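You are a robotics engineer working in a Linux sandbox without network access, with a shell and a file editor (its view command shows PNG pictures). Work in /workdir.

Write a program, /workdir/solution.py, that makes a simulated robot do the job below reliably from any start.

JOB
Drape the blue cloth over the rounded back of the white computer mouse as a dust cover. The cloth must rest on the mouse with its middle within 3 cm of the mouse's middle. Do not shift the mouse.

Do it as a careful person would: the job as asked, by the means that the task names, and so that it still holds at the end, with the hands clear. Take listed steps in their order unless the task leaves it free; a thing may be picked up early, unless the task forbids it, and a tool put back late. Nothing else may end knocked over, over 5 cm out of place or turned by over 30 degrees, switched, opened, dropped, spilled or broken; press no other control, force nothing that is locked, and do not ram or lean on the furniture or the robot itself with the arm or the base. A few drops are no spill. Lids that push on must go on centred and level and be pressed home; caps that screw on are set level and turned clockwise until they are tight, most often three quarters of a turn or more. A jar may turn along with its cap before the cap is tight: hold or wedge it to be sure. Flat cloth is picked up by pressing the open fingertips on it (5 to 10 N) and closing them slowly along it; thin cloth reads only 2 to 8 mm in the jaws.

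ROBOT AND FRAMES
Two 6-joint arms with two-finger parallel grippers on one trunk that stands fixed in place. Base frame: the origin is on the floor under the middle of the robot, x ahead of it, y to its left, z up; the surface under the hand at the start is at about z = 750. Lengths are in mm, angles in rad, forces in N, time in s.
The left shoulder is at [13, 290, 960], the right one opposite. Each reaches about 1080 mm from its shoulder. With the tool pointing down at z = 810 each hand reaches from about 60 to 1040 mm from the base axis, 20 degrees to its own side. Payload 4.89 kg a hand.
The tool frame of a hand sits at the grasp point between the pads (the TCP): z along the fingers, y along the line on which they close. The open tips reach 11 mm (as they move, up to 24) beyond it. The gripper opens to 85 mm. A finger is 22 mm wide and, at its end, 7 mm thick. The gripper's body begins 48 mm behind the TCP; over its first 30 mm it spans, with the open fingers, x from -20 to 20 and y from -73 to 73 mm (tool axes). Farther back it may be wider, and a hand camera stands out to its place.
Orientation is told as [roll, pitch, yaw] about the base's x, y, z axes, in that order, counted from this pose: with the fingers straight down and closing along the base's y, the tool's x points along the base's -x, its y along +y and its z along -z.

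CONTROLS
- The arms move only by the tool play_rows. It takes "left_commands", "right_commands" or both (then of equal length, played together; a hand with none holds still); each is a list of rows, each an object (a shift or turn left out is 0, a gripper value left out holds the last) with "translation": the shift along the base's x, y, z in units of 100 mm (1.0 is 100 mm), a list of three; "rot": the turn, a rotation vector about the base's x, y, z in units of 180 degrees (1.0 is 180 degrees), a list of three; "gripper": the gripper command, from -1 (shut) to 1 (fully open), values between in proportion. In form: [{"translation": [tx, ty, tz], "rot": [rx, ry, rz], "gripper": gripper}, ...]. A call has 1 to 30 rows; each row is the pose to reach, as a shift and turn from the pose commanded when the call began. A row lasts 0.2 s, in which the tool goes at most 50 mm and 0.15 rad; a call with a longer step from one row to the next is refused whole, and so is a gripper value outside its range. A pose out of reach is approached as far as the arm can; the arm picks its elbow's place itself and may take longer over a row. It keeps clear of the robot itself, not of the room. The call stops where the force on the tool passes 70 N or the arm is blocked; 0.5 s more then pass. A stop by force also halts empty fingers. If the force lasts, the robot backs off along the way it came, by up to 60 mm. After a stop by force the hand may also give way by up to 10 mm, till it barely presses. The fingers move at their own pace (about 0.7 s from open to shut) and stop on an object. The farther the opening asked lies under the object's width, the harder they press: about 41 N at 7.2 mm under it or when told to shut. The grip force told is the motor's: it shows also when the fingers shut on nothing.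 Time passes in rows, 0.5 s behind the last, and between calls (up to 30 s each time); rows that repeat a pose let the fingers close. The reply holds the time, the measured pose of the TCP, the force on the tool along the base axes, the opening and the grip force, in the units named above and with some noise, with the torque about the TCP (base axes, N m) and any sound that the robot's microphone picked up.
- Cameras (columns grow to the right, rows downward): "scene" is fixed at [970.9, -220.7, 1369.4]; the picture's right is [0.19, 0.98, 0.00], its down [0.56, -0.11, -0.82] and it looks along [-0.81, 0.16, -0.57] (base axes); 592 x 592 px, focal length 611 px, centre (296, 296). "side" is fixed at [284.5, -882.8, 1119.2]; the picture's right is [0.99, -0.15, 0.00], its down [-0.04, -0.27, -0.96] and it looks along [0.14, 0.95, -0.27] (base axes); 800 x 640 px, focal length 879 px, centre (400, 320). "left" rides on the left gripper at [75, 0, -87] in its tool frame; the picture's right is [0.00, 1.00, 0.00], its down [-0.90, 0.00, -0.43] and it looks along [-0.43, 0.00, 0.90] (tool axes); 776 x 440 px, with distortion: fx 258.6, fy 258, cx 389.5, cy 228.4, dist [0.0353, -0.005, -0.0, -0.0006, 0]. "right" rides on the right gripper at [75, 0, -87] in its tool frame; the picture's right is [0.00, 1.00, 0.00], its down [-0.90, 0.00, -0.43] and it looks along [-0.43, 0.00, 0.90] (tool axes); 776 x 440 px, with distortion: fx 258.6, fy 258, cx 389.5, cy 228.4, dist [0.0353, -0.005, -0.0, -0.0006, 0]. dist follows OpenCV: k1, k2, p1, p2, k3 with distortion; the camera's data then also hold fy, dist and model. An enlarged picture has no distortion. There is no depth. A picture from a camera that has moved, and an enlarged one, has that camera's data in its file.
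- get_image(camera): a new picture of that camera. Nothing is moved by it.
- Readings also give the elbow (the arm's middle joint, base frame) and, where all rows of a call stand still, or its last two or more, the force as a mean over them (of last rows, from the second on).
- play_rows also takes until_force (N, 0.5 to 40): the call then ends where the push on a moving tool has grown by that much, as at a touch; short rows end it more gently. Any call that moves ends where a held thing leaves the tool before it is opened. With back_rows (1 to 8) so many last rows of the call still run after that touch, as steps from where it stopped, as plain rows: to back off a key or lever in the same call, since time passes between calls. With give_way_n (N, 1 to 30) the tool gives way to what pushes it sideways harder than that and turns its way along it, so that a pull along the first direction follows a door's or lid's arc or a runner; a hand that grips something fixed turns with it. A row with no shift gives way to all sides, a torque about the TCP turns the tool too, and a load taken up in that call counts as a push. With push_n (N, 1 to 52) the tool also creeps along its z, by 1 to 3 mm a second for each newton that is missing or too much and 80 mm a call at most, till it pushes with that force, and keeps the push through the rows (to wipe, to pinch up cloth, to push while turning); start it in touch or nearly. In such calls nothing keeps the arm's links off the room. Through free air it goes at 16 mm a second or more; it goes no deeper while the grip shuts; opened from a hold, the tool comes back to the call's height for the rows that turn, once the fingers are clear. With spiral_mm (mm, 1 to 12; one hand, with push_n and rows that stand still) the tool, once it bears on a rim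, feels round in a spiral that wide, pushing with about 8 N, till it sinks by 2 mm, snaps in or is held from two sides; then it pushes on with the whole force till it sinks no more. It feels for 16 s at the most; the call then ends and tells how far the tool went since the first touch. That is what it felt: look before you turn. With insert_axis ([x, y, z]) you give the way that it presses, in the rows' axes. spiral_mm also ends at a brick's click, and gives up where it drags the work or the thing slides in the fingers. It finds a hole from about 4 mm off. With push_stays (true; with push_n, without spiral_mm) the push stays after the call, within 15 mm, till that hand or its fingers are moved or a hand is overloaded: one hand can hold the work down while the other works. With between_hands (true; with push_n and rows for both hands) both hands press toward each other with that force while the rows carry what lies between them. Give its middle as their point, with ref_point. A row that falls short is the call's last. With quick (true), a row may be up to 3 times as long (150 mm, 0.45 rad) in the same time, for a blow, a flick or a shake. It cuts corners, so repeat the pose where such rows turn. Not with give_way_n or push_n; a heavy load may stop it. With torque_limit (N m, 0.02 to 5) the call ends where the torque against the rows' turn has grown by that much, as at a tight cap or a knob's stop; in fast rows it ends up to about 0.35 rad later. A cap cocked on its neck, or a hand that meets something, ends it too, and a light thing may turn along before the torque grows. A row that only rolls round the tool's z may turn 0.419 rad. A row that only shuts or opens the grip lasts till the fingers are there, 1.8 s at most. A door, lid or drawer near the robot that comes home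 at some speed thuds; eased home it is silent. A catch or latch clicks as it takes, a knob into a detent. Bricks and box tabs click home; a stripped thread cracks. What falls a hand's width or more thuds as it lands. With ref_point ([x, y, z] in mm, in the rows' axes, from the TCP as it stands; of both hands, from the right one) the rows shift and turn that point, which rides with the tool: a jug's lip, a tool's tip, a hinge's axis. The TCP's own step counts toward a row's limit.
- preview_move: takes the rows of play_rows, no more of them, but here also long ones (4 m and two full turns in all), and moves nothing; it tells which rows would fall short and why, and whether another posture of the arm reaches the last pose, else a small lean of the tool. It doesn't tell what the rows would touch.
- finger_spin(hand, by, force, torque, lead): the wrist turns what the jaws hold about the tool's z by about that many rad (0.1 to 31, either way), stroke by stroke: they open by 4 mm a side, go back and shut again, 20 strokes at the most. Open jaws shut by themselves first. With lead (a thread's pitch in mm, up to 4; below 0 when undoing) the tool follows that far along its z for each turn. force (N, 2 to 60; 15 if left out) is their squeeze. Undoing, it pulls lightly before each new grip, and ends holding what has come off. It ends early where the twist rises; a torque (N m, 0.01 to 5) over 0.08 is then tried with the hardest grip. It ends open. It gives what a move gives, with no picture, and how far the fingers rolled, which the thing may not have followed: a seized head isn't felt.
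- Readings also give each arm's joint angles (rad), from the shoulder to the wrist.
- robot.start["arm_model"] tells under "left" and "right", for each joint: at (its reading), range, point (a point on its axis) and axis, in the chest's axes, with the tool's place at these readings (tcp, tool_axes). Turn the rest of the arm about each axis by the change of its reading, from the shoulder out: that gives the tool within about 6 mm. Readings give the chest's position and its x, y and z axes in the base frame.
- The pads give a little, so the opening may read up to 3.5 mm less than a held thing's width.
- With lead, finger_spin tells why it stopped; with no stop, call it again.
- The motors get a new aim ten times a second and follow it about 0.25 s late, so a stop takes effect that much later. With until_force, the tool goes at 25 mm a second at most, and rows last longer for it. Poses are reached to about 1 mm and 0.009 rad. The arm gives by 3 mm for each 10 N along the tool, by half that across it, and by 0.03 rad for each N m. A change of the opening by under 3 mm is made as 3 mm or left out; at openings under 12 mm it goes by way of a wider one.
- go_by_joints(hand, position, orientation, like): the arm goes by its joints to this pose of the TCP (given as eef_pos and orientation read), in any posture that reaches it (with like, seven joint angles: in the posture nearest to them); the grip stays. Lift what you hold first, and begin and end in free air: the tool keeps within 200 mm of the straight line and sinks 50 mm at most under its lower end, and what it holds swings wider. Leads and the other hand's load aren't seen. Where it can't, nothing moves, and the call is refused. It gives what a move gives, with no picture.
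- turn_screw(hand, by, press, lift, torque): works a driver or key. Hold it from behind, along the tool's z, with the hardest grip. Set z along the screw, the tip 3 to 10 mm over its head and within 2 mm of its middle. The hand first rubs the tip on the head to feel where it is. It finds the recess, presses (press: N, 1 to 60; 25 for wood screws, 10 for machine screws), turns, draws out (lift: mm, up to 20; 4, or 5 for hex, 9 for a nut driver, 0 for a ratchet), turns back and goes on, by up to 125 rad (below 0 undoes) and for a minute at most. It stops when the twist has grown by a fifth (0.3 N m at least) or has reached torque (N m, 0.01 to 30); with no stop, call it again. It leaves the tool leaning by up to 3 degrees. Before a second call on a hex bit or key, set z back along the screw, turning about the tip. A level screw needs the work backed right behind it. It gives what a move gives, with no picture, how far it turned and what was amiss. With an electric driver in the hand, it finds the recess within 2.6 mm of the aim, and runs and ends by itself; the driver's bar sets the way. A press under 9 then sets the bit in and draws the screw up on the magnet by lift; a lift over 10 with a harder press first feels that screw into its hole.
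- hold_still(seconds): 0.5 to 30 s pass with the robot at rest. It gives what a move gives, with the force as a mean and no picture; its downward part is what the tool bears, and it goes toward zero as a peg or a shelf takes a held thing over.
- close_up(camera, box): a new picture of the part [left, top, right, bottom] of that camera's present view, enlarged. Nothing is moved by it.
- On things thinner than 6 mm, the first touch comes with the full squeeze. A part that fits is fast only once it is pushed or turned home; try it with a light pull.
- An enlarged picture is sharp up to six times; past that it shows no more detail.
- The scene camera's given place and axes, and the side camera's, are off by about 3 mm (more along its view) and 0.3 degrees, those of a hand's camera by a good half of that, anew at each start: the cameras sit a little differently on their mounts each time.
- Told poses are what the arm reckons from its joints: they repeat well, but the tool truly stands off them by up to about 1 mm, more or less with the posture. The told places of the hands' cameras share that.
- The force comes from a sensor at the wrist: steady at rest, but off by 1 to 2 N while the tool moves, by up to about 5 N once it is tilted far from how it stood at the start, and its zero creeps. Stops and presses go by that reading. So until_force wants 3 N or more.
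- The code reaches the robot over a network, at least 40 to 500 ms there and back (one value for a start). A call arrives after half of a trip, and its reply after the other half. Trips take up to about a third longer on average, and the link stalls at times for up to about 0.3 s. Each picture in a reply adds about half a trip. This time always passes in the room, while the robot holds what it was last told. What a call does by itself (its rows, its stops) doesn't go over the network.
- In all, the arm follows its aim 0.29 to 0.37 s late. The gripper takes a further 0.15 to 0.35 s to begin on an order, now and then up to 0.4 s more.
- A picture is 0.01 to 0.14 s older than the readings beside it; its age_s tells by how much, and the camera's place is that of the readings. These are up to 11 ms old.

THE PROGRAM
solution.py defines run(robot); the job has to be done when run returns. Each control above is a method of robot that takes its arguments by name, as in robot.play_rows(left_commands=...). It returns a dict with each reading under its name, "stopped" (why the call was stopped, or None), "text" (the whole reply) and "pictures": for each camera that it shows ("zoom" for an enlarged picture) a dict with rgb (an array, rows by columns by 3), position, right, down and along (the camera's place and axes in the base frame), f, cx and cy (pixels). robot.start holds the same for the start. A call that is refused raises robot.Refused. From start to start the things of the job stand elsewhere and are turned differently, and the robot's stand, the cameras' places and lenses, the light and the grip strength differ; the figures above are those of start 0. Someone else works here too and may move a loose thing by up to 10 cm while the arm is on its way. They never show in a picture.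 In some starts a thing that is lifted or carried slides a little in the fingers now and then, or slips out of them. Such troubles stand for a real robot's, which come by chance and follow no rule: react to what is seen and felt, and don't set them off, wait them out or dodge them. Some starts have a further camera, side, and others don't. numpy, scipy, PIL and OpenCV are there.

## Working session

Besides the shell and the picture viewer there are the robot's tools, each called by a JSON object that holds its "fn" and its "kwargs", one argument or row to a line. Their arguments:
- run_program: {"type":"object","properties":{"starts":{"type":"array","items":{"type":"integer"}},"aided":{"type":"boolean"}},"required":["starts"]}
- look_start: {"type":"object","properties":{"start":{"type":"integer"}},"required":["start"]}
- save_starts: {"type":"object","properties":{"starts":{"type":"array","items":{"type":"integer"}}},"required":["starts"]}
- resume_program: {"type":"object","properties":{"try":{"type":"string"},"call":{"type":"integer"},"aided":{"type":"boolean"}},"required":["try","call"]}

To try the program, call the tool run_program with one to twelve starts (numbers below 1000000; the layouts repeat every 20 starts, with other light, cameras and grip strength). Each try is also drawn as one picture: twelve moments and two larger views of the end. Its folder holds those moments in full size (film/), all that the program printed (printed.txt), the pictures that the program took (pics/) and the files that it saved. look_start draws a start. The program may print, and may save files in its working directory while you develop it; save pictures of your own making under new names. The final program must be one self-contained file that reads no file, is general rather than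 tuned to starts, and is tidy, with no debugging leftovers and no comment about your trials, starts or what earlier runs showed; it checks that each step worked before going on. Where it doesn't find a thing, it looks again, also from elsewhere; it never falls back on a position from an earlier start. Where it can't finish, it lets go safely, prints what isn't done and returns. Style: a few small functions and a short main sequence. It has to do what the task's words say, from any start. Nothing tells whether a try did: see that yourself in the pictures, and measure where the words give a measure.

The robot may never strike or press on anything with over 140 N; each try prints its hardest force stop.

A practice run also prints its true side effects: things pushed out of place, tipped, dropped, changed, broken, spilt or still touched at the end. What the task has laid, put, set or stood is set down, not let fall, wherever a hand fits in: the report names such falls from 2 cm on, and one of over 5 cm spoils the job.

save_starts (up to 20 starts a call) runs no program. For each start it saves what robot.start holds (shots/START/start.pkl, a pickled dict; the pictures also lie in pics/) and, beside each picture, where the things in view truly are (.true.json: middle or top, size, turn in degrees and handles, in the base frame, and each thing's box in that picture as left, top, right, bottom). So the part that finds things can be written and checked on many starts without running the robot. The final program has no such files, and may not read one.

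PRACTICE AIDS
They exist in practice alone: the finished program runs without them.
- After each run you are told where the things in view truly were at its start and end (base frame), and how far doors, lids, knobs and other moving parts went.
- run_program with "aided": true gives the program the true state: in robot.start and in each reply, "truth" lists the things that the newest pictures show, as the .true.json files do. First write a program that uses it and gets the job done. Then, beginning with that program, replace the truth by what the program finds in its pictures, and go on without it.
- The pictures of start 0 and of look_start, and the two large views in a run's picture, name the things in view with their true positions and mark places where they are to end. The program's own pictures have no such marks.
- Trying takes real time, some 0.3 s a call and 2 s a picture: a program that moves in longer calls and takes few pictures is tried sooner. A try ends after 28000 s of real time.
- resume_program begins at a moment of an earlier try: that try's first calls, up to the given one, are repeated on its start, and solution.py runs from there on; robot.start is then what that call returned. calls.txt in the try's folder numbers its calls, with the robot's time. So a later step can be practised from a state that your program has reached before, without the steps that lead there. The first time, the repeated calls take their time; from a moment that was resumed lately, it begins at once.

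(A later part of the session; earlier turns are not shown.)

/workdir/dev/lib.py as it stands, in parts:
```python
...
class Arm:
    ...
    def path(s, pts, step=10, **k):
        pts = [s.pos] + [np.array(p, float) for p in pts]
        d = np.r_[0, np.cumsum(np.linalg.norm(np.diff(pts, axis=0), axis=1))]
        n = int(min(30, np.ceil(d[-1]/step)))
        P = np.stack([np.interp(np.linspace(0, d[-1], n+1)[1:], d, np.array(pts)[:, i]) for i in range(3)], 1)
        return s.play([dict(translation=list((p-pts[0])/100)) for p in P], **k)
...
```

View /workdir/dev/s.png

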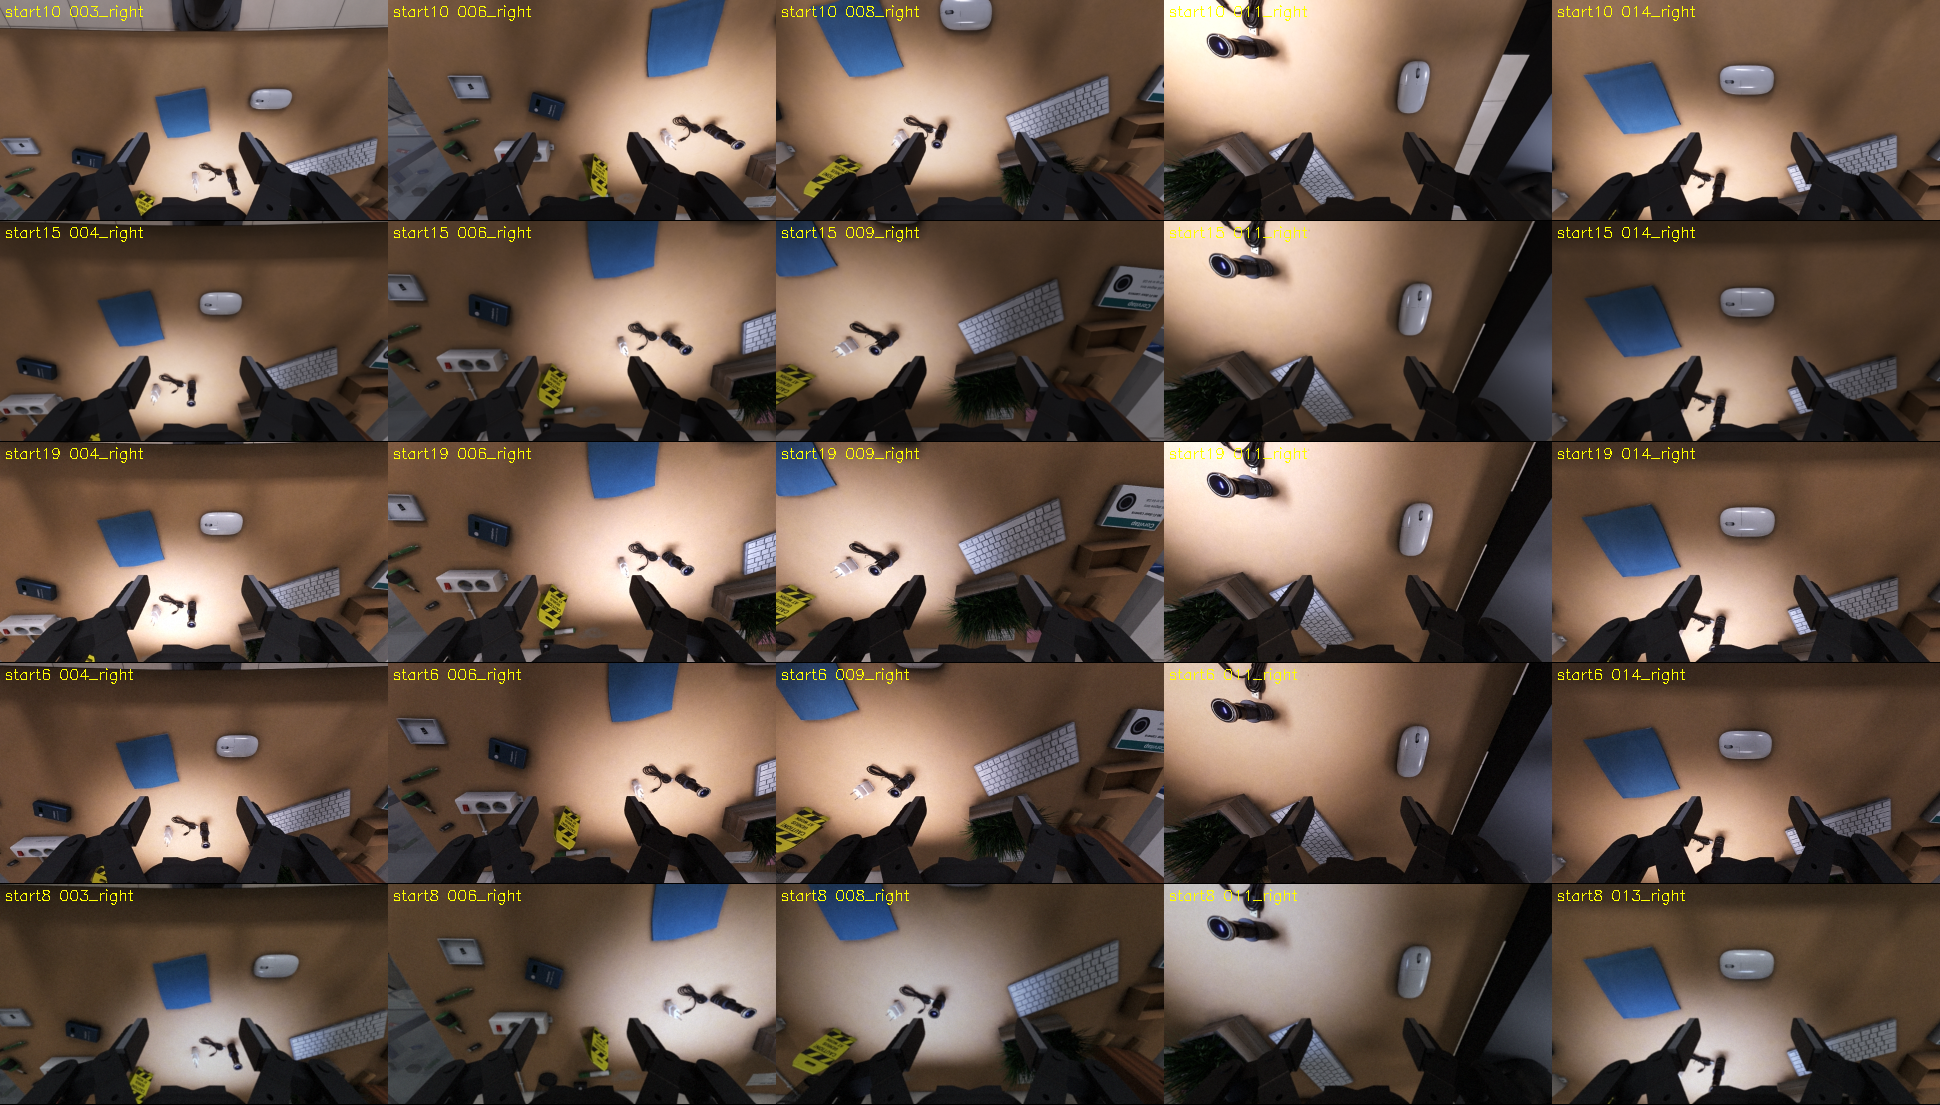

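```bash
cd /workdir; cat > dev/maps.py <<'E'
import pickle, glob, numpy as np, cv2
def project(pic, pts):
    d = pts - np.array(pic['position'])
    z = np.maximum(d @ np.array(pic['along']), 1e-3)
    x, y = d @ np.array(pic['right'])/z, d @ np.array(pic['down'])/z
    k1,k2,p1,p2,k3 = pic.get('dist',[0]*5)
    r2 = np.minimum(x*x+y*y, 4); g = 1+r2*(k1+r2*(k2+r2*k3))
    xd = x*g+2*p1*x*y+p2*(r2+2*x*x); yd = y*g+p1*(r2+2*y*y)+2*p2*x*y
    return pic['cx']+pic['f']*xd, pic['cy']+pic.get('fy',pic['f'])*yd
rows=[]
for f in sorted(glob.glob('runs/005*/views.pkl')):
    pic = pickle.load(open(f,'rb'))[0][0]
    X,Y = np.meshgrid(np.arange(170,800,2.),np.arange(-650,550,2.),indexing='ij')
    u,v = project(pic,np.stack([X,Y,X*0+760],-1))
    im = cv2.remap(pic['rgb'],u.astype('f4'),v.astype('f4'),cv2.INTER_LINEAR)
    s = cv2.GaussianBlur(im.astype('f4'),(0,0),1)
    k = np.log((s[...,2]+8)/(s[...,0]+8))
    kk = cv2.applyColorMap(np.clip((k+.8)/2*255,0,255).astype('u1'),cv2.COLORMAP_TURBO)
    rows.append(np.hstack([im[...,::-1],kk]))
cv2.imwrite('dev/s.png',np.vstack(rows[:1]+rows[2:]))
E
python3 dev/maps.py
```

```text
(no output)
```

View /workdir/dev/s.png

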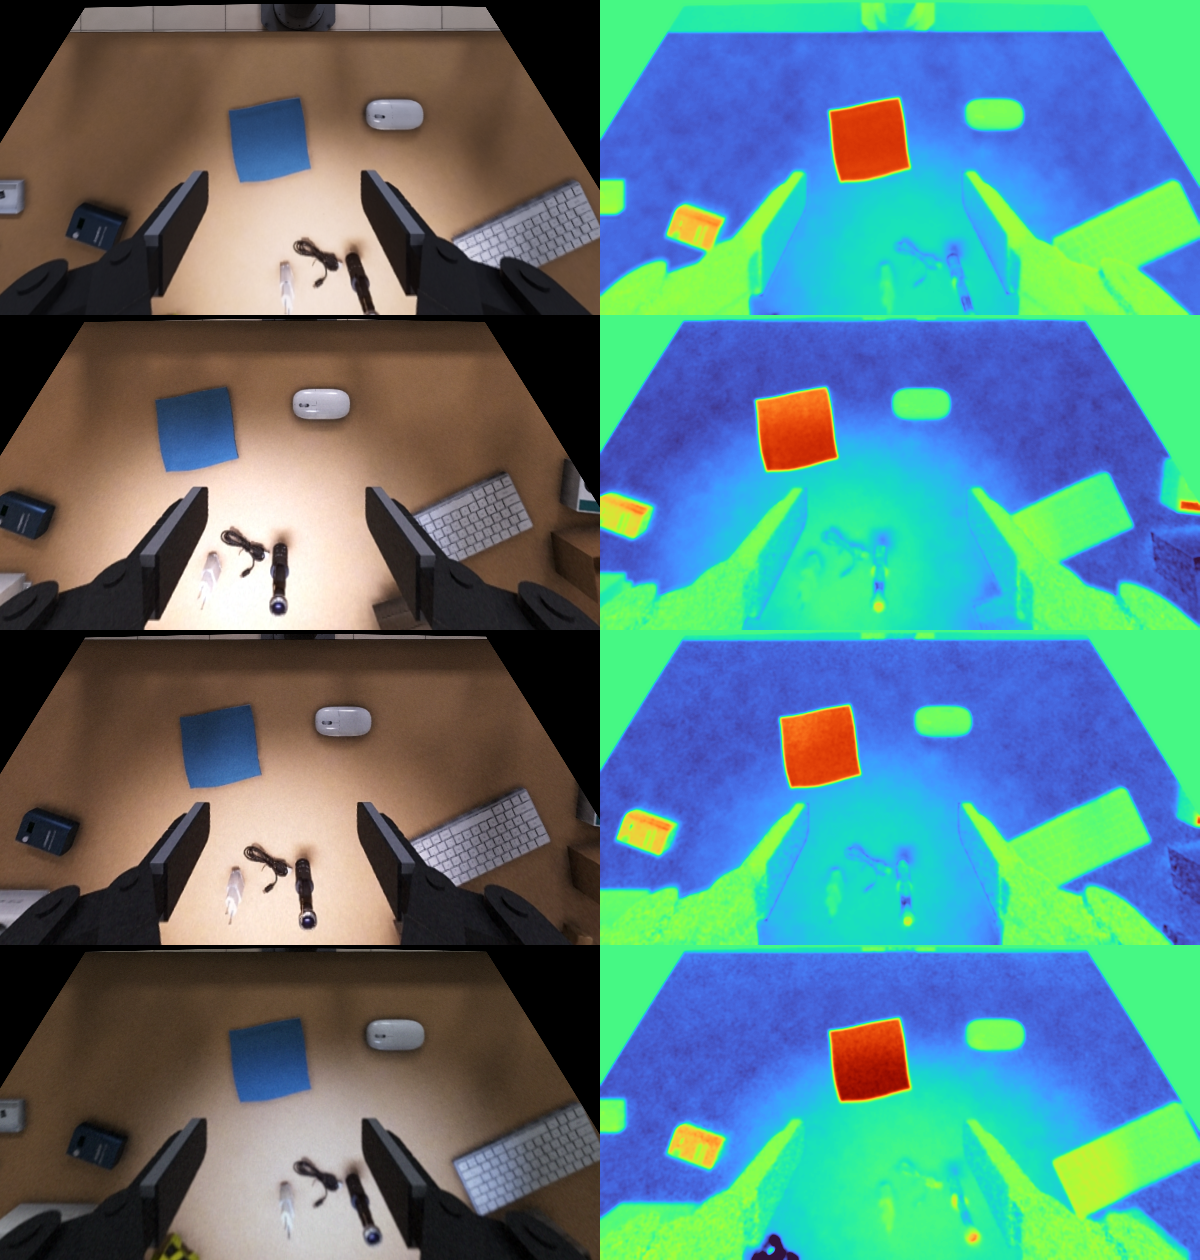

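```bash
cd /workdir; cat > dev/main.py <<'E'
"""Drape the blue cloth over the white computer mouse.

The cloth is pinched into a fold along one edge, so that it hangs as a sheet.
It is then drawn across the mouse while the hand sinks, which spreads it out.
Lengths are in mm, angles in rad, heights are those of the TCP over the desk.
"""
from collections import namedtuple

import cv2
import numpy as np
from scipy.spatial.transform import Rotation

DESK = 750.0
SURVEY, CARRY, HOVER, RELEASE = 280.0, 200.0, 45.0, 58.0
PINCH_WIDTH, PINCH_INSET = 45.0, 30.0   # opening of the jaws; their middle from the hem
RUN_UP = 120.0                          # how far short of its goal the hanging cloth starts
MOUSE_SIZE = np.array([113.0, 60.0])
BLUE = 0.45                             # log(blue / red) from which a colour counts as blue
CELL, CORNER = 2.0, np.array([100.0, -900.0])
GRID = CORNER + CELL * np.stack(np.mgrid[:450, :900], axis=-1)

View = namedtuple("View", "tint light seen")
Blob = namedtuple("Blob", "mask outline middle area size angle whole")
Pinch = namedtuple("Pinch", "place outward yaw central")


class Trouble(Exception):
    """A step did not work out."""


def heading(angle):
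    return np.array([np.cos(angle), np.sin(angle)])


def distance(a, b):
    return np.linalg.norm(np.subtract(a, b), axis=-1)


# ---------------------------------------------------------------- seeing

def top_view(picture, height=6.0):
    """Map a hand camera's picture onto the level plane at this height over the desk."""
    rays = np.dstack([GRID, np.full(GRID.shape[:2], DESK + height)]) - picture["position"]
    depth = np.maximum(rays @ picture["along"], 1.0)
    x, y = rays @ picture["right"] / depth, rays @ picture["down"] / depth
    k1, k2, p1, p2, k3 = picture.get("dist", np.zeros(5))
    r2 = np.minimum(x * x + y * y, 4.0)
    gain = 1 + r2 * (k1 + r2 * (k2 + r2 * k3))
    u = picture["cx"] + picture["f"] * (x * gain + 2 * p1 * x * y + p2 * (r2 + 2 * x * x))
    v = picture["cy"] + picture.get("fy", picture["f"]) * (y * gain + 2 * p2 * x * y + p1 * (r2 + 2 * y * y))
    rgb = cv2.GaussianBlur(picture["rgb"].astype(np.float32), (0, 0), 0.8) + 8
    rgb = cv2.remap(rgb, u.astype(np.float32), v.astype(np.float32), cv2.INTER_LINEAR,
                    borderMode=cv2.BORDER_REPLICATE)
    seen = (u > 0) & (u < picture["rgb"].shape[1] - 1) & (v > 0) & (y < 0.07)   # the fingers hide the rest
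    return View(np.log(rgb[..., 2] / rgb[..., 0]), np.log(rgb.max(axis=2)), seen)


def grow(mask, by):
    """Widen a mask by so many mm, or narrow it if that is below 0."""
    size = 2 * int(round(abs(by) / CELL)) + 1
    disc = cv2.getStructuringElement(cv2.MORPH_ELLIPSE, (size, size))
    return (cv2.dilate if by > 0 else cv2.erode)(mask.astype(np.uint8), disc) > 0


def blobs(view, mask, least, most):
    """The patches of a mask with an area in this range; angle is that of the longer side."""
    mask = grow(grow(mask & view.seen, -6), 6).astype(np.uint8)
    for contour in cv2.findContours(mask, cv2.RETR_EXTERNAL, cv2.CHAIN_APPROX_NONE)[0]:
        if not least < cv2.contourArea(contour) * CELL ** 2 < most:
            continue
        filled = cv2.drawContours(np.zeros_like(mask), [contour], 0, 1, cv2.FILLED) > 0
        outline = GRID[contour[:, 0, 1], contour[:, 0, 0]]
        _, size, degrees = cv2.minAreaRect(outline.astype(np.float32))
        angle = np.radians(degrees) + (np.pi / 2 if size[0] < size[1] else 0.0)
        yield Blob(filled, outline, GRID[filled].mean(axis=0), filled.sum() * CELL ** 2,
                   np.sort(size)[::-1], angle, view.seen[grow(filled, 4)].all())


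def contrast(view, layer, blob):
    """By how much a layer of the view is higher in a blob than on the desk round it."""
    ring = grow(blob.mask, 20) & ~grow(blob.mask, 8) & view.seen & (view.tint < BLUE)
    return np.median(layer[blob.mask]) - np.median(layer[ring]) if ring.any() else 0.0


def find_cloth(view):
    """The largest patch of bright blue."""
    found = [b for b in blobs(view, view.tint > BLUE, 5000, 45000) if contrast(view, view.light, b) > -0.6]
    return max(found, key=lambda b: b.area, default=None)


def find_mouse(view):
    """A light patch of a mouse's size, with round corners, that is less warm in colour than the desk."""
    found = []
    for level in np.arange(-0.55, 0.3, 0.05):
        for b in blobs(view, (view.tint > level) & (view.tint < BLUE), 4500, 8500):
            rounded = 0.8 < b.area / np.prod(b.size + CELL) < 0.94
            if (b.whole and rounded and np.abs(b.size - MOUSE_SIZE).max() < 14
                    and contrast(view, view.tint, b) > 0.1 and contrast(view, view.light, b) > -0.4):
                found.append(b)
    return min(found, key=lambda b: distance(b.size, MOUSE_SIZE), default=None)
E
cat > dev/tdet.py <<'E'
import pickle, glob, sys, time, json
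sys.path.insert(0,'dev')
from main import *
for f in sorted(glob.glob('runs/005*/views.pkl')):
    for i,(pic,c,m) in enumerate(pickle.load(open(f,'rb'))):
        t=time.time(); v=top_view(pic); C=find_cloth(v); v2=top_view(pic,12); M=find_mouse(v2); t=time.time()-t
        s=f'{f[9:16]} {i} {t:.1f}s '
        if C: s+=f'cloth {np.round(C.middle-c["centre"][:2],1) if c else C.middle} {C.area:.0f} {np.round(C.size)} {np.degrees(C.angle)%90:.1f} {C.whole} L{contrast(v,v.light,C):.2f} '
        if M: s+=f'| mouse {np.round(M.middle-m["centre"][:2],1) if m else M.middle} {np.round(M.size)} {np.degrees(M.angle)%180:.1f} fill {M.area/np.prod(M.size+2):.2f} T{contrast(v2,v2.tint,M):.2f} L{contrast(v2,v2.light,M):.2f}'
        print(s, [(int(b.area), round(float(contrast(v,v.light,b)),2)) for b in blobs(v, v.tint>BLUE,2000,45000) if not C or b.area!=C.area])
E
python3 dev/tdet.py
```

```text
start10 0 0.2s cloth [-24.   -0.4] 15000 [148. 113.] 5.4 False L-0.08 | mouse [-2.9 -3.6] [114.  62.] 90.0 fill 0.89 T0.62 L0.32 []
start10 1 0.1s cloth [ 1.2 -5.3] 21180 [151. 150.] 7.3 False L-0.27  [(4192, -0.42)]
start10 2 0.1s cloth [2.6 0.2] 21464 [151. 151.] 7.1 False L-0.26  []
start10 3 0.1s | mouse [ 4.  -1.7] [112.  60.] 90.0 fill 0.90 T0.60 L0.27 []
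start10 4 0.1s cloth [-10.    3.8] 18996 [151. 138.] 7.5 False L-0.03 | mouse [-1.  -0.2] [112.  62.] 90.0 fill 0.89 T0.62 L0.29 []
start15 0 0.1s cloth [-3.1  3.1] 21108 [151. 149.] 9.5 False L0.01 | mouse [-2.   0.3] [114.  60.] 90.0 fill 0.90 T0.62 L0.38 []
start15 1 0.1s cloth [23.3  0.5] 14948 [158. 106.] 0.0 False L-0.37  [(3740, -0.46)]
start15 2 0.1s cloth [29.3 21.5] 10844 [147. 100.] 7.6 False L-0.27  []
start15 3 0.1s | mouse [-0.1  1. ] [114.  60.] 90.0 fill 0.90 T0.59 L0.33 []
start15 4 0.1s cloth [-14.    5.3] 17976 [150. 133.] 7.4 False L-0.01 | mouse [-1.7  1.1] [112.  60.] 90.0 fill 0.90 T0.61 L0.39 []
start19 0 0.1s cloth [-3.2  2.2] 21600 [152. 151.] 9.5 False L0.01 | mouse [-3.6  1.4] [112.  60.] 90.0 fill 0.90 T0.62 L0.35 []
start19 1 0.1s cloth [22.2  1.3] 14700 [158. 104.] 0.0 False L-0.29  [(2896, -0.39)]
start19 2 0.1s cloth [29.1 21. ] 10516 [147.  97.] 7.9 False L-0.21  []
start19 3 0.1s | mouse [-0.3 -2.3] [112.  60.] 90.0 fill 0.90 T0.60 L0.33 []
start19 4 0.1s cloth [-13.4   3.5] 18852 [152. 138.] 7.8 False L0.00 | mouse [-3.2  1.6] [112.  60.] 90.0 fill 0.88 T0.62 L0.37 []
start6/ 0 0.2s cloth [-0.2  0.3] 20732 [150. 148.] 8.1 False L-0.04 | mouse [ 1.1 -5.5] [114.  62.] 90.0 fill 0.89 T0.62 L0.26 []
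start6/ 1 0.1s cloth [24.9 -5.8] 15196 [150. 113.] 4.4 False L-0.37 | mouse [ 167.9 -789.2] [100.  68.] 90.0 fill 0.91 T0.68 L0.03 [(3452, -0.44)]
start6/ 2 0.1s cloth [28.3  6.3] 14572 [151. 108.] 6.3 False L-0.34  []
start6/ 3 0.1s | mouse [5.8 0.3] [112.  60.] 90.0 fill 0.90 T0.59 L0.26 []
start6/ 4 0.1s cloth [-10.5   4.7] 17884 [149. 132.] 6.6 False L-0.01 | mouse [ 1.6 -1.9] [112.  60.] 90.0 fill 0.89 T0.61 L0.30 []
start8/ 0 0.1s cloth [-2.1  0.3] 21404 [151. 151.] 9.5 False L0.09 | mouse [-1.9 -2.5] [112.  60.] 90.0 fill 0.90 T0.62 L0.37 []
start8/ 1 0.1s cloth [23.5 -2.1] 14920 [158. 106.] 0.0 False L-0.13  [(3860, -0.38)]
start8/ 2 0.1s cloth [24.4  2.1] 14828 [153. 107.] 5.7 False L-0.11  []
start8/ 3 0.1s | mouse [ 2.6 -0.5] [112.  62.] 90.0 fill 0.90 T0.60 L0.29 []
start8/ 4 0.1s cloth [-12.5   3.3] 18548 [151. 135.] 7.4 False L0.06 | mouse [-1.2 -0.7] [110.  60.] 90.0 fill 0.88 T0.61 L0.38 []
```

```bash
cd /workdir; python3 - <<'E'
s=open('dev/main.py').read()
s=s.replace("np.abs(b.size - MOUSE_SIZE).max() < 14","np.abs(b.size - MOUSE_SIZE).max() < 11")
s=s.replace("def top_view(picture, height=6.0):","def top_view(picture, height=8.0):")
s=s.replace("PINCH_WIDTH, PINCH_INSET = 45.0, 30.0","PINCH_WIDTH, PINCH_INSET = 45.0, 32.0")
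s+='''

def clutter(view, cloth):
    """Points on the outlines of all things in view but the cloth."""
    slope = np.hypot(*np.gradient(view.light)) + np.hypot(*np.gradient(view.tint))
    return GRID[(slope > 0.12) & view.seen & ~grow(cloth.mask, 12)]


def room(place, points):
    return distance(points, place).min(initial=500.0)


# ---------------------------------------------------------------- moving

class Hand:
    """One arm, with its fingers kept pointing down."""

    def __init__(self, robot, name):
        self.robot, self.name, self.reading = robot, name, robot.start
        self.side = 1 if name == "left" else -1

    def read(self, what):
        return np.array(self.reading[f"{self.name}_{what}"], dtype=float)

    @property
    def place(self):
        return self.read("eef_pos")[:2]

    @property
    def height(self):
        return self.read("eef_pos")[2] - DESK

    @property
    def yaw(self):
        return self.read("orientation")[2]

    def easy_yaw(self, outward):
        """The yaw within the wrist's easy range at which the jaws close along this direction."""
        lowest = -np.pi / 2 - 0.35 * self.side
        return lowest + (np.arctan2(outward[1], outward[0]) + np.pi / 2 - lowest) % np.pi

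    def play(self, rows, **options):
        self.reading = self.robot.play_rows(**{f"{self.name}_commands": rows}, **options)
        return self.reading["stopped"]

    def follow(self, points, yaw=None, step=35.0, **options):
        """Go through points (x, y, height) by so many mm a row; returns why it stopped early, if it did."""
        path = np.vstack([[*self.place, self.height], points])
        way = np.r_[0.0, np.cumsum(distance(path[1:], path[:-1]))]
        turn = 0.0 if yaw is None else yaw - self.yaw
        upright = Rotation.from_euler("z", self.yaw) * Rotation.from_euler("xyz", self.read("orientation")).inv()
        count = int(np.ceil(max(way[-1] / step, abs(turn) / 0.12, 1)))
        parts = np.linspace(0, 1, count + 1)
        places = np.array([np.interp(parts * way[-1], way, axis) for axis in path.T]).T
        turns = parts[:, None] * (upright.as_rotvec() + [0, 0, turn])
        for first in range(0, count, 24):
            rows = [{"translation": list((places[i] - places[first]) / 100),
                     "rot": list((turns[i] - turns[first]) / np.pi)}
                    for i in range(first + 1, min(first + 24, count) + 1)]
            if self.play(rows, **options):
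                return self.reading["stopped"]
        return None

    def go(self, place, height, yaw=None, step=35.0):
        stopped = self.follow([[*place, height]], yaw, step)
        if stopped or distance([*self.place, self.height], [*place, height]) > 10:
            raise Trouble(stopped or "the hand did not get where it was sent")

    def grip(self, opening, rows=1, **options):
        """Set the jaws to this opening, evenly over so many rows."""
        widths = np.linspace(self.read("opening"), opening, rows + 1)[1:]
        commands = np.clip(np.r_[widths, opening, opening] / 42.5 - 1, -1, 1)
        return self.play([{"gripper": float(c)} for c in commands], **options)

    def holds(self):
        return 2.0 < self.read("opening") < 25.0

    def look(self):
        self.reading = self.robot.get_image(camera=self.name)
        return top_view(self.reading["pictures"][self.name])

    def look_at(self, place, yaw=0.0, height=SURVEY):
        self.go(place + 25 * heading(yaw), height, yaw)
        return self.look()

    def park(self):
        self.go(self.place, max(self.height, SURVEY))
        self.go([420.0, 480.0 * self.side], SURVEY, 0.0)


# ---------------------------------------------------------------- the steps

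def search(hand, find, near):
    """Look over the desk, beginning at near, till the thing is seen whole from right above it."""
    stations = [np.array([x, y]) for x in (330.0, 580.0) for y in (-380.0, -60.0, 260.0)]
    stations = [s * [1, -hand.side] for s in stations]
    for station in [near] + sorted(stations, key=lambda s: distance(s, near)):
        for _ in range(3):
            view = hand.look_at(station)
            found = find(view)
            if found is None:
                break
            if found.whole and distance(found.middle, station) < 130:
                return found, view
            station = found.middle
    return None, view


def lies_open(cloth):
    return cloth.size[1] > 0.9 * cloth.size[0] and cloth.area > 0.85 * np.prod(cloth.size) and cloth.area > 17000


def plan_pinch(hand, cloth, mouse, things):
    """Choose the hem to pinch: with room for the fingers, and lying like the mouse's long side."""
    across = heading(mouse.angle + np.pi / 2)
    keep_off = GRID[mouse.mask]
    best = None
    for quarter in range(4):
        outward = heading(cloth.angle + quarter * np.pi / 2)
        offsets = cloth.outline - cloth.middle
        in_line = np.abs(offsets @ [-outward[1], outward[0]]) < 12
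        place = cloth.middle + ((offsets[in_line] @ outward).max() - PINCH_INSET) * outward
        tips = [place + s * outward for s in (-26, 0, 26)]
        if min(room(tip, keep_off) for tip in tips) < 20:
            continue
        score = min(room(place, things), 110) + 20 * abs(outward @ across) - 10 * outward[0]
        if best is None or score > best[0]:
            best = score, Pinch(place, outward, hand.easy_yaw(outward), lies_open(cloth))
    if best is None:
        raise Trouble("no hem of the cloth lies free")
    return best[1]


def has_moved(view, cloth):
    """Whether the blue in view differs from the cloth as it was seen before."""
    blue, near = view.tint > BLUE, view.seen & grow(cloth.mask, 40)
    wrong = (blue & ~grow(cloth.mask, 8)) | (~blue & grow(cloth.mask, -8))
    return (wrong & near).sum() * CELL ** 2 > 300


def pick_up(hand, cloth, pinch):
    """Pinch a fold and lift the cloth till it hangs free."""
    hand.grip(PINCH_WIDTH)
    hand.go(pinch.place, CARRY, pinch.yaw)
    for height in (110.0, HOVER):
        hand.go(pinch.place, height)
        if has_moved(hand.look(), cloth):
            raise Trouble("the cloth has been moved")
    if not hand.follow([[*pinch.place, 10.0]], step=3, until_force=5):
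        raise Trouble("the fingers did not meet the cloth")
    if has_moved(hand.look(), cloth):
        raise Trouble("the cloth has been moved")
    hand.grip(0.0, rows=8, push_n=7)
    back = pinch.place - 45 * pinch.outward
    hand.follow([[*(pinch.place + back) / 2, 80.0], [*back, CARRY]], step=15)
    if not hand.holds():
        raise Trouble("the cloth did not come up")


def line_up(hand, mouse, lead):
    """Bring the hanging cloth beside the mouse, where it is now; returns it and the way across it."""
    for _ in range(5):
        across = heading(mouse.angle + np.pi / 2)
        yaw = hand.easy_yaw(across)
        forward = lead * heading(yaw + np.pi / 2)
        hand.go(mouse.middle - RUN_UP * forward, CARRY, yaw, step=25)
        seen = find_mouse(hand.look())
        if seen is None:
            raise Trouble("the mouse is not where it was")
        if distance(seen.middle, mouse.middle) < 15:
            return seen, forward
        mouse = seen
    raise Trouble("the mouse does not stay put")


def lay(hand, goal, forward, reach):
    """Draw the cloth out along forward, so that its middle (reach behind the fold) comes to lie on goal."""
    course = [(-70, 150), (-30, 115), (0, 88), (reach - 19, RELEASE)]
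    stopped = hand.follow([[*(goal + s * forward), height] for s, height in course], step=8)
    if stopped or not hand.holds():
        raise Trouble(stopped or "the cloth slipped out")
    hand.grip(PINCH_WIDTH, rows=5)
    hand.go(hand.place, CARRY, step=20)


def covers(view, cloth, mouse):
    return (distance(cloth.middle, mouse.middle) < 20 and cloth.mask[mouse.mask].mean() > 0.95
            and find_mouse(view) is None)


def run(robot):
    hand, other = Hand(robot, "right"), Hand(robot, "left")
    other.park()
    hand.go(hand.place, SURVEY)
    mouse, _ = search(hand, find_mouse, np.array([380.0, 0.0]))
    near = mouse.middle
    for attempt in range(6):
        cloth, view = search(hand, find_cloth, near)
        mouse = find_mouse(view) or mouse
        near = cloth.middle
        print("cloth", cloth.middle.round(), cloth.area, cloth.size.round(), "mouse", mouse.middle.round(), mouse.size.round())
        if covers(view, cloth, mouse):
            print("done")
            return
        try:
            pinch = plan_pinch(hand, cloth, mouse, clutter(view, cloth))
            pick_up(hand, cloth, pinch)
            lead = np.sign(pinch.outward @ heading(pinch.yaw + np.pi / 2))
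            mouse, forward = line_up(hand, mouse, lead)
            near = mouse.middle
            lay(hand, mouse.middle, forward, distance(pinch.place, cloth.middle))
        except Trouble as trouble:
            print("trouble:", trouble)
            hand.grip(PINCH_WIDTH)
            hand.go(hand.place, SURVEY)
'''
open('dev/main.py','w').write(s)
E
cat > dev/tail.py <<'E'


# ---- dev only
_run = run
class _Log:
    def __init__(s, r):
        s.r, s.start, s.Refused, s.f, s.last, s.n = r, r.start, r.Refused, open('log.txt', 'w'), {}, 0
    def __getattr__(s, name):
        def call(**k):
            L = getattr(s.r, name)(**k); s.n += 1
            h = 'left' if 'left_commands' in k else 'right'
            line = f"{s.n} {name[:4]} t{L.get('t')} {L.get(h+'_eef_pos')} yaw {L.get(h+'_orientation',[0]*3)[2]} Fz {L.get(h+'_contact_force',[0]*3)[2]} o {L.get(h+'_opening')} g {L.get(h+'_grasp_force')} {(L.get('stopped') or '')[:110]}"
            t = L.get('truth') or []
            if isinstance(t, dict): t = t.get('things', [])
            for x in t:
                if x['name'] in ('microfibre cloth', 'computer mouse'):
                    v = (x['centre'], x.get('lies_open', x.get('yaw')))
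                    if s.last.get(x['name']) != v: line += f" ** {x['name'][-5:]} {v}"
                    s.last[x['name']] = v
            print(line, file=s.f, flush=True)
            return L
        return call
def run(robot):
    _run(_Log(robot))
E
cat dev/main.py dev/tail.py > solution.py; python3 -c "import solution"
```

```text
(no output)
```

{"fn": "run_program", "kwargs": {
  "starts": [3,5,7],
  "aided": true
}}

```text
start 3: the program crashed; ended at 9 s after 5 calls; force stops 0; side effects: none; picture: runs/006_start3/film.png
truly, at the start (base frame, mm): microfibre cloth middle [404.0, -212.0, 753.0], its own corners [[316.0, -150.0, 757.0], [342.0, -295.0, 753.0], [487.0, -272.0, 756.0], [461.0, -127.0, 753.0]], 100% lying open; computer mouse middle [350.0, 40.0, 762.0], turned -90.0 degrees; fisheye lens middle [651.0, -42.0, 835.0], turned -90.0 degrees; focus ring middle [651.0, -42.0, 824.0], turned to 60.0 degrees (shut 0.0, open 120.0); camera antenna middle [638.0, -50.0, 817.0], turned to 1.3 degrees (shut 0.0, open 90.0); door camera middle [651.0, -42.0, 792.0], turned -152.0 degrees; right arrow key middle [614.0, 176.0, 759.0], slid to -0.0 (shut 0.0, open 2.0); rear cover middle [651.0, -42.0, 768.0], turned -152.0 degrees; right shift key middle [626.0, 195.0, 759.0], slid to -0.0 (shut 0.0, open 2.0); down arrow key middle [602.0, 191.0, 759.0], slid to -0.0 (shut 0.0, open 2.0); enter key middle [645.0, 199.0, 759.0], slid to -0.0 (shut 0.0, open 2.0); up arrow key middle [610.0, 195.0, 759.0], slid to -0.0 (shut 0.0, open 2.0); backslash key middle [665.0, 200.0, 759.0], slid to -0.0 (shut 0.0, open 2.0); plastic grass middle [785.0, 255.0, 830.0], turned -73.0 degrees; left arrow key middle [598.0, 210.0, 759.0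], slid to -0.0 (shut 0.0, open 2.0); backspace key middle [681.0, 213.0, 759.0], slid to -0.0 (shut 0.0, open 2.0)
truly, at the end (base frame, mm): microfibre cloth middle [404.0, -212.0, 753.0], its own corners [[316.0, -150.0, 757.0], [342.0, -295.0, 753.0], [487.0, -272.0, 756.0], [461.0, -127.0, 753.0]], 100% lying open; computer mouse middle [350.0, 40.0, 762.0], turned -90.0 degrees; left mouse button middle [362.0, 11.0, 763.0], turned to -0.0 degrees (shut 0.0, open 2.0); scroll wheel middle [350.0, 4.0, 764.0], turned to -0.0 degrees (shut 0.0, open 360.0); right mouse button middle [338.0, 10.0, 763.0], turned to -0.0 degrees (shut 0.0, open 2.0); left control key middle [504.0, 408.0, 759.0], slid to -0.0 (shut 0.0, open 2.0); function key middle [512.0, 391.0, 759.0], slid to -0.0 (shut 0.0, open 2.0); left shift key middle [526.0, 406.0, 759.0], slid to -0.0 (shut 0.0, open 2.0); caps lock key middle [541.0, 418.0, 759.0], slid to -0.0 (shut 0.0, open 2.0); carton lid middle [515.0, 600.0, 761.0], turned -96.0 degrees; menu key middle [520.0, 374.0, 759.0], slid to -0.0 (shut 0.0, open 2.0); tab key middle [557.0, 428.0, 759.0], slid to -0.0 (shut 0.0, open 2.0); backtick key middle [572.0, 441.0, 759.0], slid to -0.0 (shut 0.0, open 2.0); letter z key middle [539.0, 378.0, 759.0], slid to -0.0 (shut 0.0, open 2.0); letter a key middle [552.0, 394.0, 759.0], slid to -0.0 (shut 0.0, open 2.0); fisheye lens middle [651.0, -42.0, 835.0], turned -90.0 degrees
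truly, parts that move: focus ring turns from 0 (shut) to 120 (open) degrees: 60 at the start, 60 to 60 on the way, 60 at the end; camera antenna turns from 0 (shut) to 90 (open) degrees: 1.3 at the start, 1.3 to 1.3 on the way, 1.3 at the end; right arrow key slides from 0 (shut) to 2 (open) mm: -0 at the start, -0 to -0 on the way, -0 at the end; right shift key slides from 0 (shut) to 2 (open) mm: -0 at the start, -0 to -0 on the way, -0 at the end; down arrow key slides from 0 (shut) to 2 (open) mm: -0 at the start, -0 to -0 on the way, -0 at the end; enter key slides from 0 (shut) to 2 (open) mm: -0 at the start, -0 to -0 on the way, -0 at the end; up arrow key slides from 0 (shut) to 2 (open) mm: -0 at the start, -0 to -0 on the way, -0 at the end; backslash key slides from 0 (shut) to 2 (open) mm: -0 at the start, -0 to -0 on the way, -0 at the end
Traceback (most recent call last):
  File "solution.py", line 339, in run
    _run(_Log(robot))
    ~~~~^^^^^^^^^^^^^
  File "solution.py", line 298, in run
    cloth, view = search(hand, find_cloth, near)
                  ~~~~~~^^^^^^^^^^^^^^^^^^^^^^^^
  File "solution.py", line 199, in search
    view = hand.look_at(station)
  File "solution.py", line 183, in look_at
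    self.go(place + 25 * heading(yaw), height, yaw)
    ~~~~~~~^^^^^^^^^^^^^^^^^^^^^^^^^^^^^^^^^^^^^^^^
  File "solution.py", line 165, in go
    stopped = self.follow([[*place, height]], yaw, step)
  File "solution.py", line 148, in follow
    path = np.vstack([[*self.place, self.height], points])
                        ^^^^^^^^^^
  File "solution.py", line 127, in place
    return self.read("eef_pos")[:2]
           ~~~~~~~~~^^^^^^^^^^^
  File "solution.py", line 123, in read
    return np.array(self.reading[f"{self.name}_{what}"], dtype=float)
                    ~~~~~~~~~~~~^^^^^^^^^^^^^^^^^^^^^^^
KeyError: 'right_eef_pos'

start 5: the program crashed; ended at 9 s after 5 calls; force stops 0; side effects: none; picture: runs/006_start5/film.png
truly, at the start (base frame, mm): microfibre cloth middle [404.0, -212.0, 753.0], its own corners [[316.0, -150.0, 757.0], [342.0, -295.0, 753.0], [487.0, -272.0, 756.0], [461.0, -127.0, 753.0]], 100% lying open; computer mouse middle [350.0, 40.0, 762.0], turned -90.0 degrees; fisheye lens middle [651.0, -42.0, 835.0], turned -90.0 degrees; focus ring middle [651.0, -42.0, 824.0], turned to 60.0 degrees (shut 0.0, open 120.0); camera antenna middle [638.0, -50.0, 817.0], turned to 1.3 degrees (shut 0.0, open 90.0); door camera middle [651.0, -42.0, 792.0], turned -152.0 degrees; right arrow key middle [614.0, 176.0, 759.0], slid to -0.0 (shut 0.0, open 2.0); right shift key middle [626.0, 195.0, 759.0], slid to -0.0 (shut 0.0, open 2.0); down arrow key middle [602.0, 191.0, 759.0], slid to -0.0 (shut 0.0, open 2.0); enter key middle [645.0, 198.0, 759.0], slid to -0.0 (shut 0.0, open 2.0); up arrow key middle [610.0, 195.0, 759.0], slid to -0.0 (shut 0.0, open 2.0); backslash key middle [666.0, 200.0, 759.0], slid to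 -0.0 (shut 0.0, open 2.0); plastic grass middle [785.0, 255.0, 830.0], turned -73.0 degrees; left arrow key middle [598.0, 210.0, 759.0], slid to -0.0 (shut 0.0, open 2.0); close-bracket key middle [657.0, 217.0, 759.0], slid to -0.0 (shut 0.0, open 2.0); backspace key middle [681.0, 213.0, 759.0], slid to -0.0 (shut 0.0, open 2.0)
truly, at the end (base frame, mm): microfibre cloth middle [404.0, -212.0, 753.0], its own corners [[316.0, -150.0, 757.0], [342.0, -295.0, 753.0], [487.0, -272.0, 756.0], [461.0, -127.0, 753.0]], 100% lying open; computer mouse middle [350.0, 40.0, 762.0], turned -90.0 degrees; left mouse button middle [362.0, 10.0, 763.0], turned to -0.0 degrees (shut 0.0, open 2.0); scroll wheel middle [350.0, 4.0, 764.0], turned to -0.0 degrees (shut 0.0, open 360.0); right mouse button middle [338.0, 10.0, 763.0], turned to -0.0 degrees (shut 0.0, open 2.0); left control key middle [504.0, 408.0, 759.0], slid to -0.0 (shut 0.0, open 2.0); function key middle [512.0, 391.0, 759.0], slid to -0.0 (shut 0.0, open 2.0); left shift key middle [526.0, 405.0, 759.0], slid to -0.0 (shut 0.0, open 2.0); caps lock key middle [541.0, 418.0, 759.0], slid to -0.0 (shut 0.0, open 2.0); carton lid middle [515.0, 600.0, 761.0], turned -96.0 degrees; menu key middle [520.0, 374.0, 759.0], slid to -0.0 (shut 0.0, open 2.0); tab key middle [557.0, 428.0, 759.0], slid to -0.0 (shut 0.0, open 2.0); letter z key middle [539.0, 377.0, 759.0], slid to -0.0 (shut 0.0, open 2.0); backtick key middle [572.0, 441.0, 759.0], slid to -0.0 (shut 0.0, open 2.0); letter a key middle [552.0, 394.0, 759.0], slid to -0.0 (shut 0.0, open 2.0); letter q key middle [568.0, 407.0, 759.0], slid to -0.0 (shut 0.0, open 2.0)
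truly, parts that move: focus ring turns from 0 (shut) to 120 (open) degrees: 60 at the start, 60 to 60 on the way, 60 at the end; camera antenna turns from 0 (shut) to 90 (open) degrees: 1.3 at the start, 1.3 to 1.3 on the way, 1.3 at the end; right arrow key slides from 0 (shut) to 2 (open) mm: -0 at the start, -0 to -0 on the way, -0 at the end; right shift key slides from 0 (shut) to 2 (open) mm: -0 at the start, -0 to -0 on the way, -0 at the end; down arrow key slides from 0 (shut) to 2 (open) mm: -0 at the start, -0 to -0 on the way, -0 at the end; enter key slides from 0 (shut) to 2 (open) mm: -0 at the start, -0 to -0 on the way, -0 at the end; up arrow key slides from 0 (shut) to 2 (open) mm: -0 at the start, -0 to -0 on the way, -0 at the end; backslash key slides from 0 (shut) to 2 (open) mm: -0 at the start, -0 to -0 on the way, -0 at the end
Traceback (most recent call last):
  File "solution.py", line 339, in run
    _run(_Log(robot))
    ~~~~^^^^^^^^^^^^^
  File "solution.py", line 298, in run
    cloth, view = search(hand, find_cloth, near)
                  ~~~~~~^^^^^^^^^^^^^^^^^^^^^^^^
  File "solution.py", line 199, in search
    view = hand.look_at(station)
  File "solution.py", line 183, in look_at
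    self.go(place + 25 * heading(yaw), height, yaw)
    ~~~~~~~^^^^^^^^^^^^^^^^^^^^^^^^^^^^^^^^^^^^^^^^
  File "solution.py", line 165, in go
    stopped = self.follow([[*place, height]], yaw, step)
  File "solution.py", line 148, in follow
    path = np.vstack([[*self.place, self.height], points])
                        ^^^^^^^^^^
  File "solution.py", line 127, in place
    return self.read("eef_pos")[:2]
           ~~~~~~~~~^^^^^^^^^^^
  File "solution.py", line 123, in read
    return np.array(self.reading[f"{self.name}_{what}"], dtype=float)
                    ~~~~~~~~~~~~^^^^^^^^^^^^^^^^^^^^^^^
KeyError: 'right_eef_pos'

start 7: the program crashed; ended at 6 s after 5 calls; force stops 0; side effects: none; picture: runs/006_start7/film.png
truly, at the start (base frame, mm): microfibre cloth middle [404.0, -112.0, 753.0], its own corners [[316.0, -50.0, 757.0], [342.0, -195.0, 753.0], [487.0, -172.0, 756.0], [461.0, -27.0, 753.0]], 100% lying open; computer mouse middle [350.0, 140.0, 762.0], turned -90.0 degrees; plastic grass middle [785.0, 355.0, 830.0], turned -73.0 degrees; usb charger middle [680.0, -77.0, 782.0], turned -163.0 degrees; slash key middle [613.0, 323.0, 759.0], slid to -0.0 (shut 0.0, open 2.0); full-stop key middle [605.0, 340.0, 759.0], slid to -0.0 (shut 0.0, open 2.0); right control key middle [590.0, 327.0, 759.0], slid to -0.0 (shut 0.0, open 2.0); left arrow key middle [598.0, 310.0, 759.0], slid to -0.0 (shut 0.0, open 2.0); semicolon key middle [626.0, 339.0, 759.0], slid to -0.0 (shut 0.0, open 2.0); quote key middle [634.0, 322.0, 759.0], slid to -0.0 (shut 0.0, open 2.0); comma key middle [597.0, 357.0, 759.0], slid to -0.0 (shut 0.0, open 2.0); letter l key middle [618.0, 357.0, 759.0], slid to -0.0 (shut 0.0, open 2.0);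 right alt key middle [580.0, 347.0, 759.0], slid to -0.0 (shut 0.0, open 2.0); up arrow key middle [610.0, 295.0, 759.0], slid to -0.0 (shut 0.0, open 2.0); down arrow key middle [602.0, 291.0, 759.0], slid to -0.0 (shut 0.0, open 2.0); right shift key middle [626.0, 295.0, 759.0], slid to -0.0 (shut 0.0, open 2.0)
truly, at the end (base frame, mm): microfibre cloth middle [404.0, -112.0, 753.0], its own corners [[316.0, -50.0, 757.0], [342.0, -195.0, 753.0], [487.0, -172.0, 756.0], [461.0, -27.0, 753.0]], 100% lying open; computer mouse middle [350.0, 140.0, 762.0], turned -90.0 degrees; left control key middle [504.0, 508.0, 759.0], slid to -0.0 (shut 0.0, open 2.0); function key middle [512.0, 491.0, 759.0], slid to -0.0 (shut 0.0, open 2.0); menu key middle [520.0, 474.0, 759.0], slid to -0.0 (shut 0.0, open 2.0); scroll wheel middle [350.0, 104.0, 764.0], turned to -0.0 degrees (shut 0.0, open 360.0); left shift key middle [526.0, 505.0, 759.0], slid to -0.0 (shut 0.0, open 2.0); left mouse button middle [362.0, 110.0, 763.0], turned to -0.0 degrees (shut 0.0, open 2.0); left alt key middle [529.0, 454.0, 759.0], slid to -0.0 (shut 0.0, open 2.0); letter z key middle [539.0, 477.0, 759.0], slid to -0.0 (shut 0.0, open 2.0); right mouse button middle [338.0, 110.0, 763.0], turned to -0.0 degrees (shut 0.0, open 2.0); caps lock key middle [541.0, 518.0, 759.0], slid to -0.0 (shut 0.0, open 2.0); letter x key middle [548.0, 460.0, 759.0], slid to -0.0 (shut 0.0, open 2.0); letter a key middle [552.0, 494.0, 759.0], slid to -0.0 (shut 0.0, open 2.0); letter c key middle [556.0, 443.0, 759.0], slid to -0.0 (shut 0.0, open 2.0); letter s key middle [561.0, 477.0, 759.0], slid to -0.0 (shut 0.0, open 2.0)
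truly, parts that move: slash key slides from 0 (shut) to 2 (open) mm: -0 at the start, -0 to -0 on the way, -0 at the end; full-stop key slides from 0 (shut) to 2 (open) mm: -0 at the start, -0 to -0 on the way, -0 at the end; right control key slides from 0 (shut) to 2 (open) mm: -0 at the start, -0 to -0 on the way, -0 at the end; left arrow key slides from 0 (shut) to 2 (open) mm: -0 at the start, -0 to -0 on the way, -0 at the end; semicolon key slides from 0 (shut) to 2 (open) mm: -0 at the start, -0 to -0 on the way, -0 at the end; quote key slides from 0 (shut) to 2 (open) mm: -0 at the start, -0 to -0 on the way, -0 at the end; comma key slides from 0 (shut) to 2 (open) mm: -0 at the start, -0 to -0 on the way, -0 at the end; letter l key slides from 0 (shut) to 2 (open) mm: -0 at the start, -0 to -0 on the way, -0 at the end
Traceback (most recent call last):
  File "solution.py", line 339, in run
    _run(_Log(robot))
    ~~~~^^^^^^^^^^^^^
  File "solution.py", line 295, in run
    mouse, _ = search(hand, find_mouse, np.array([380.0, 0.0]))
               ~~~~~~^^^^^^^^^^^^^^^^^^^^^^^^^^^^^^^^^^^^^^^^^^
  File "solution.py", line 199, in search
    view = hand.look_at(station)
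  File "solution.py", line 183, in look_at
    self.go(place + 25 * heading(yaw), height, yaw)
    ~~~~~~~^^^^^^^^^^^^^^^^^^^^^^^^^^^^^^^^^^^^^^^^
  File "solution.py", line 165, in go
    stopped = self.follow([[*place, height]], yaw, step)
  File "solution.py", line 148, in follow
    path = np.vstack([[*self.place, self.height], points])
                        ^^^^^^^^^^
  File "solution.py", line 127, in place
    return self.read("eef_pos")[:2]
           ~~~~~~~~~^^^^^^^^^^^
  File "solution.py", line 123, in read
    return np.array(self.reading[f"{self.name}_{what}"], dtype=float)
                    ~~~~~~~~~~~~^^^^^^^^^^^^^^^^^^^^^^^
KeyError: 'right_eef_pos'
```

```bash
cd /workdir; python3 - <<'E'
s=open('dev/main.py').read()
s=s.replace('''        self.reading = self.robot.get_image(camera=self.name)
        return top_view(self.reading["pictures"][self.name])''','''        return top_view(self.robot.get_image(camera=self.name)["pictures"][self.name])''')
open('dev/main.py','w').write(s)
E
cat dev/main.py dev/tail.py > solution.py; python3 -c "import solution"
```

```text
(no output)
```

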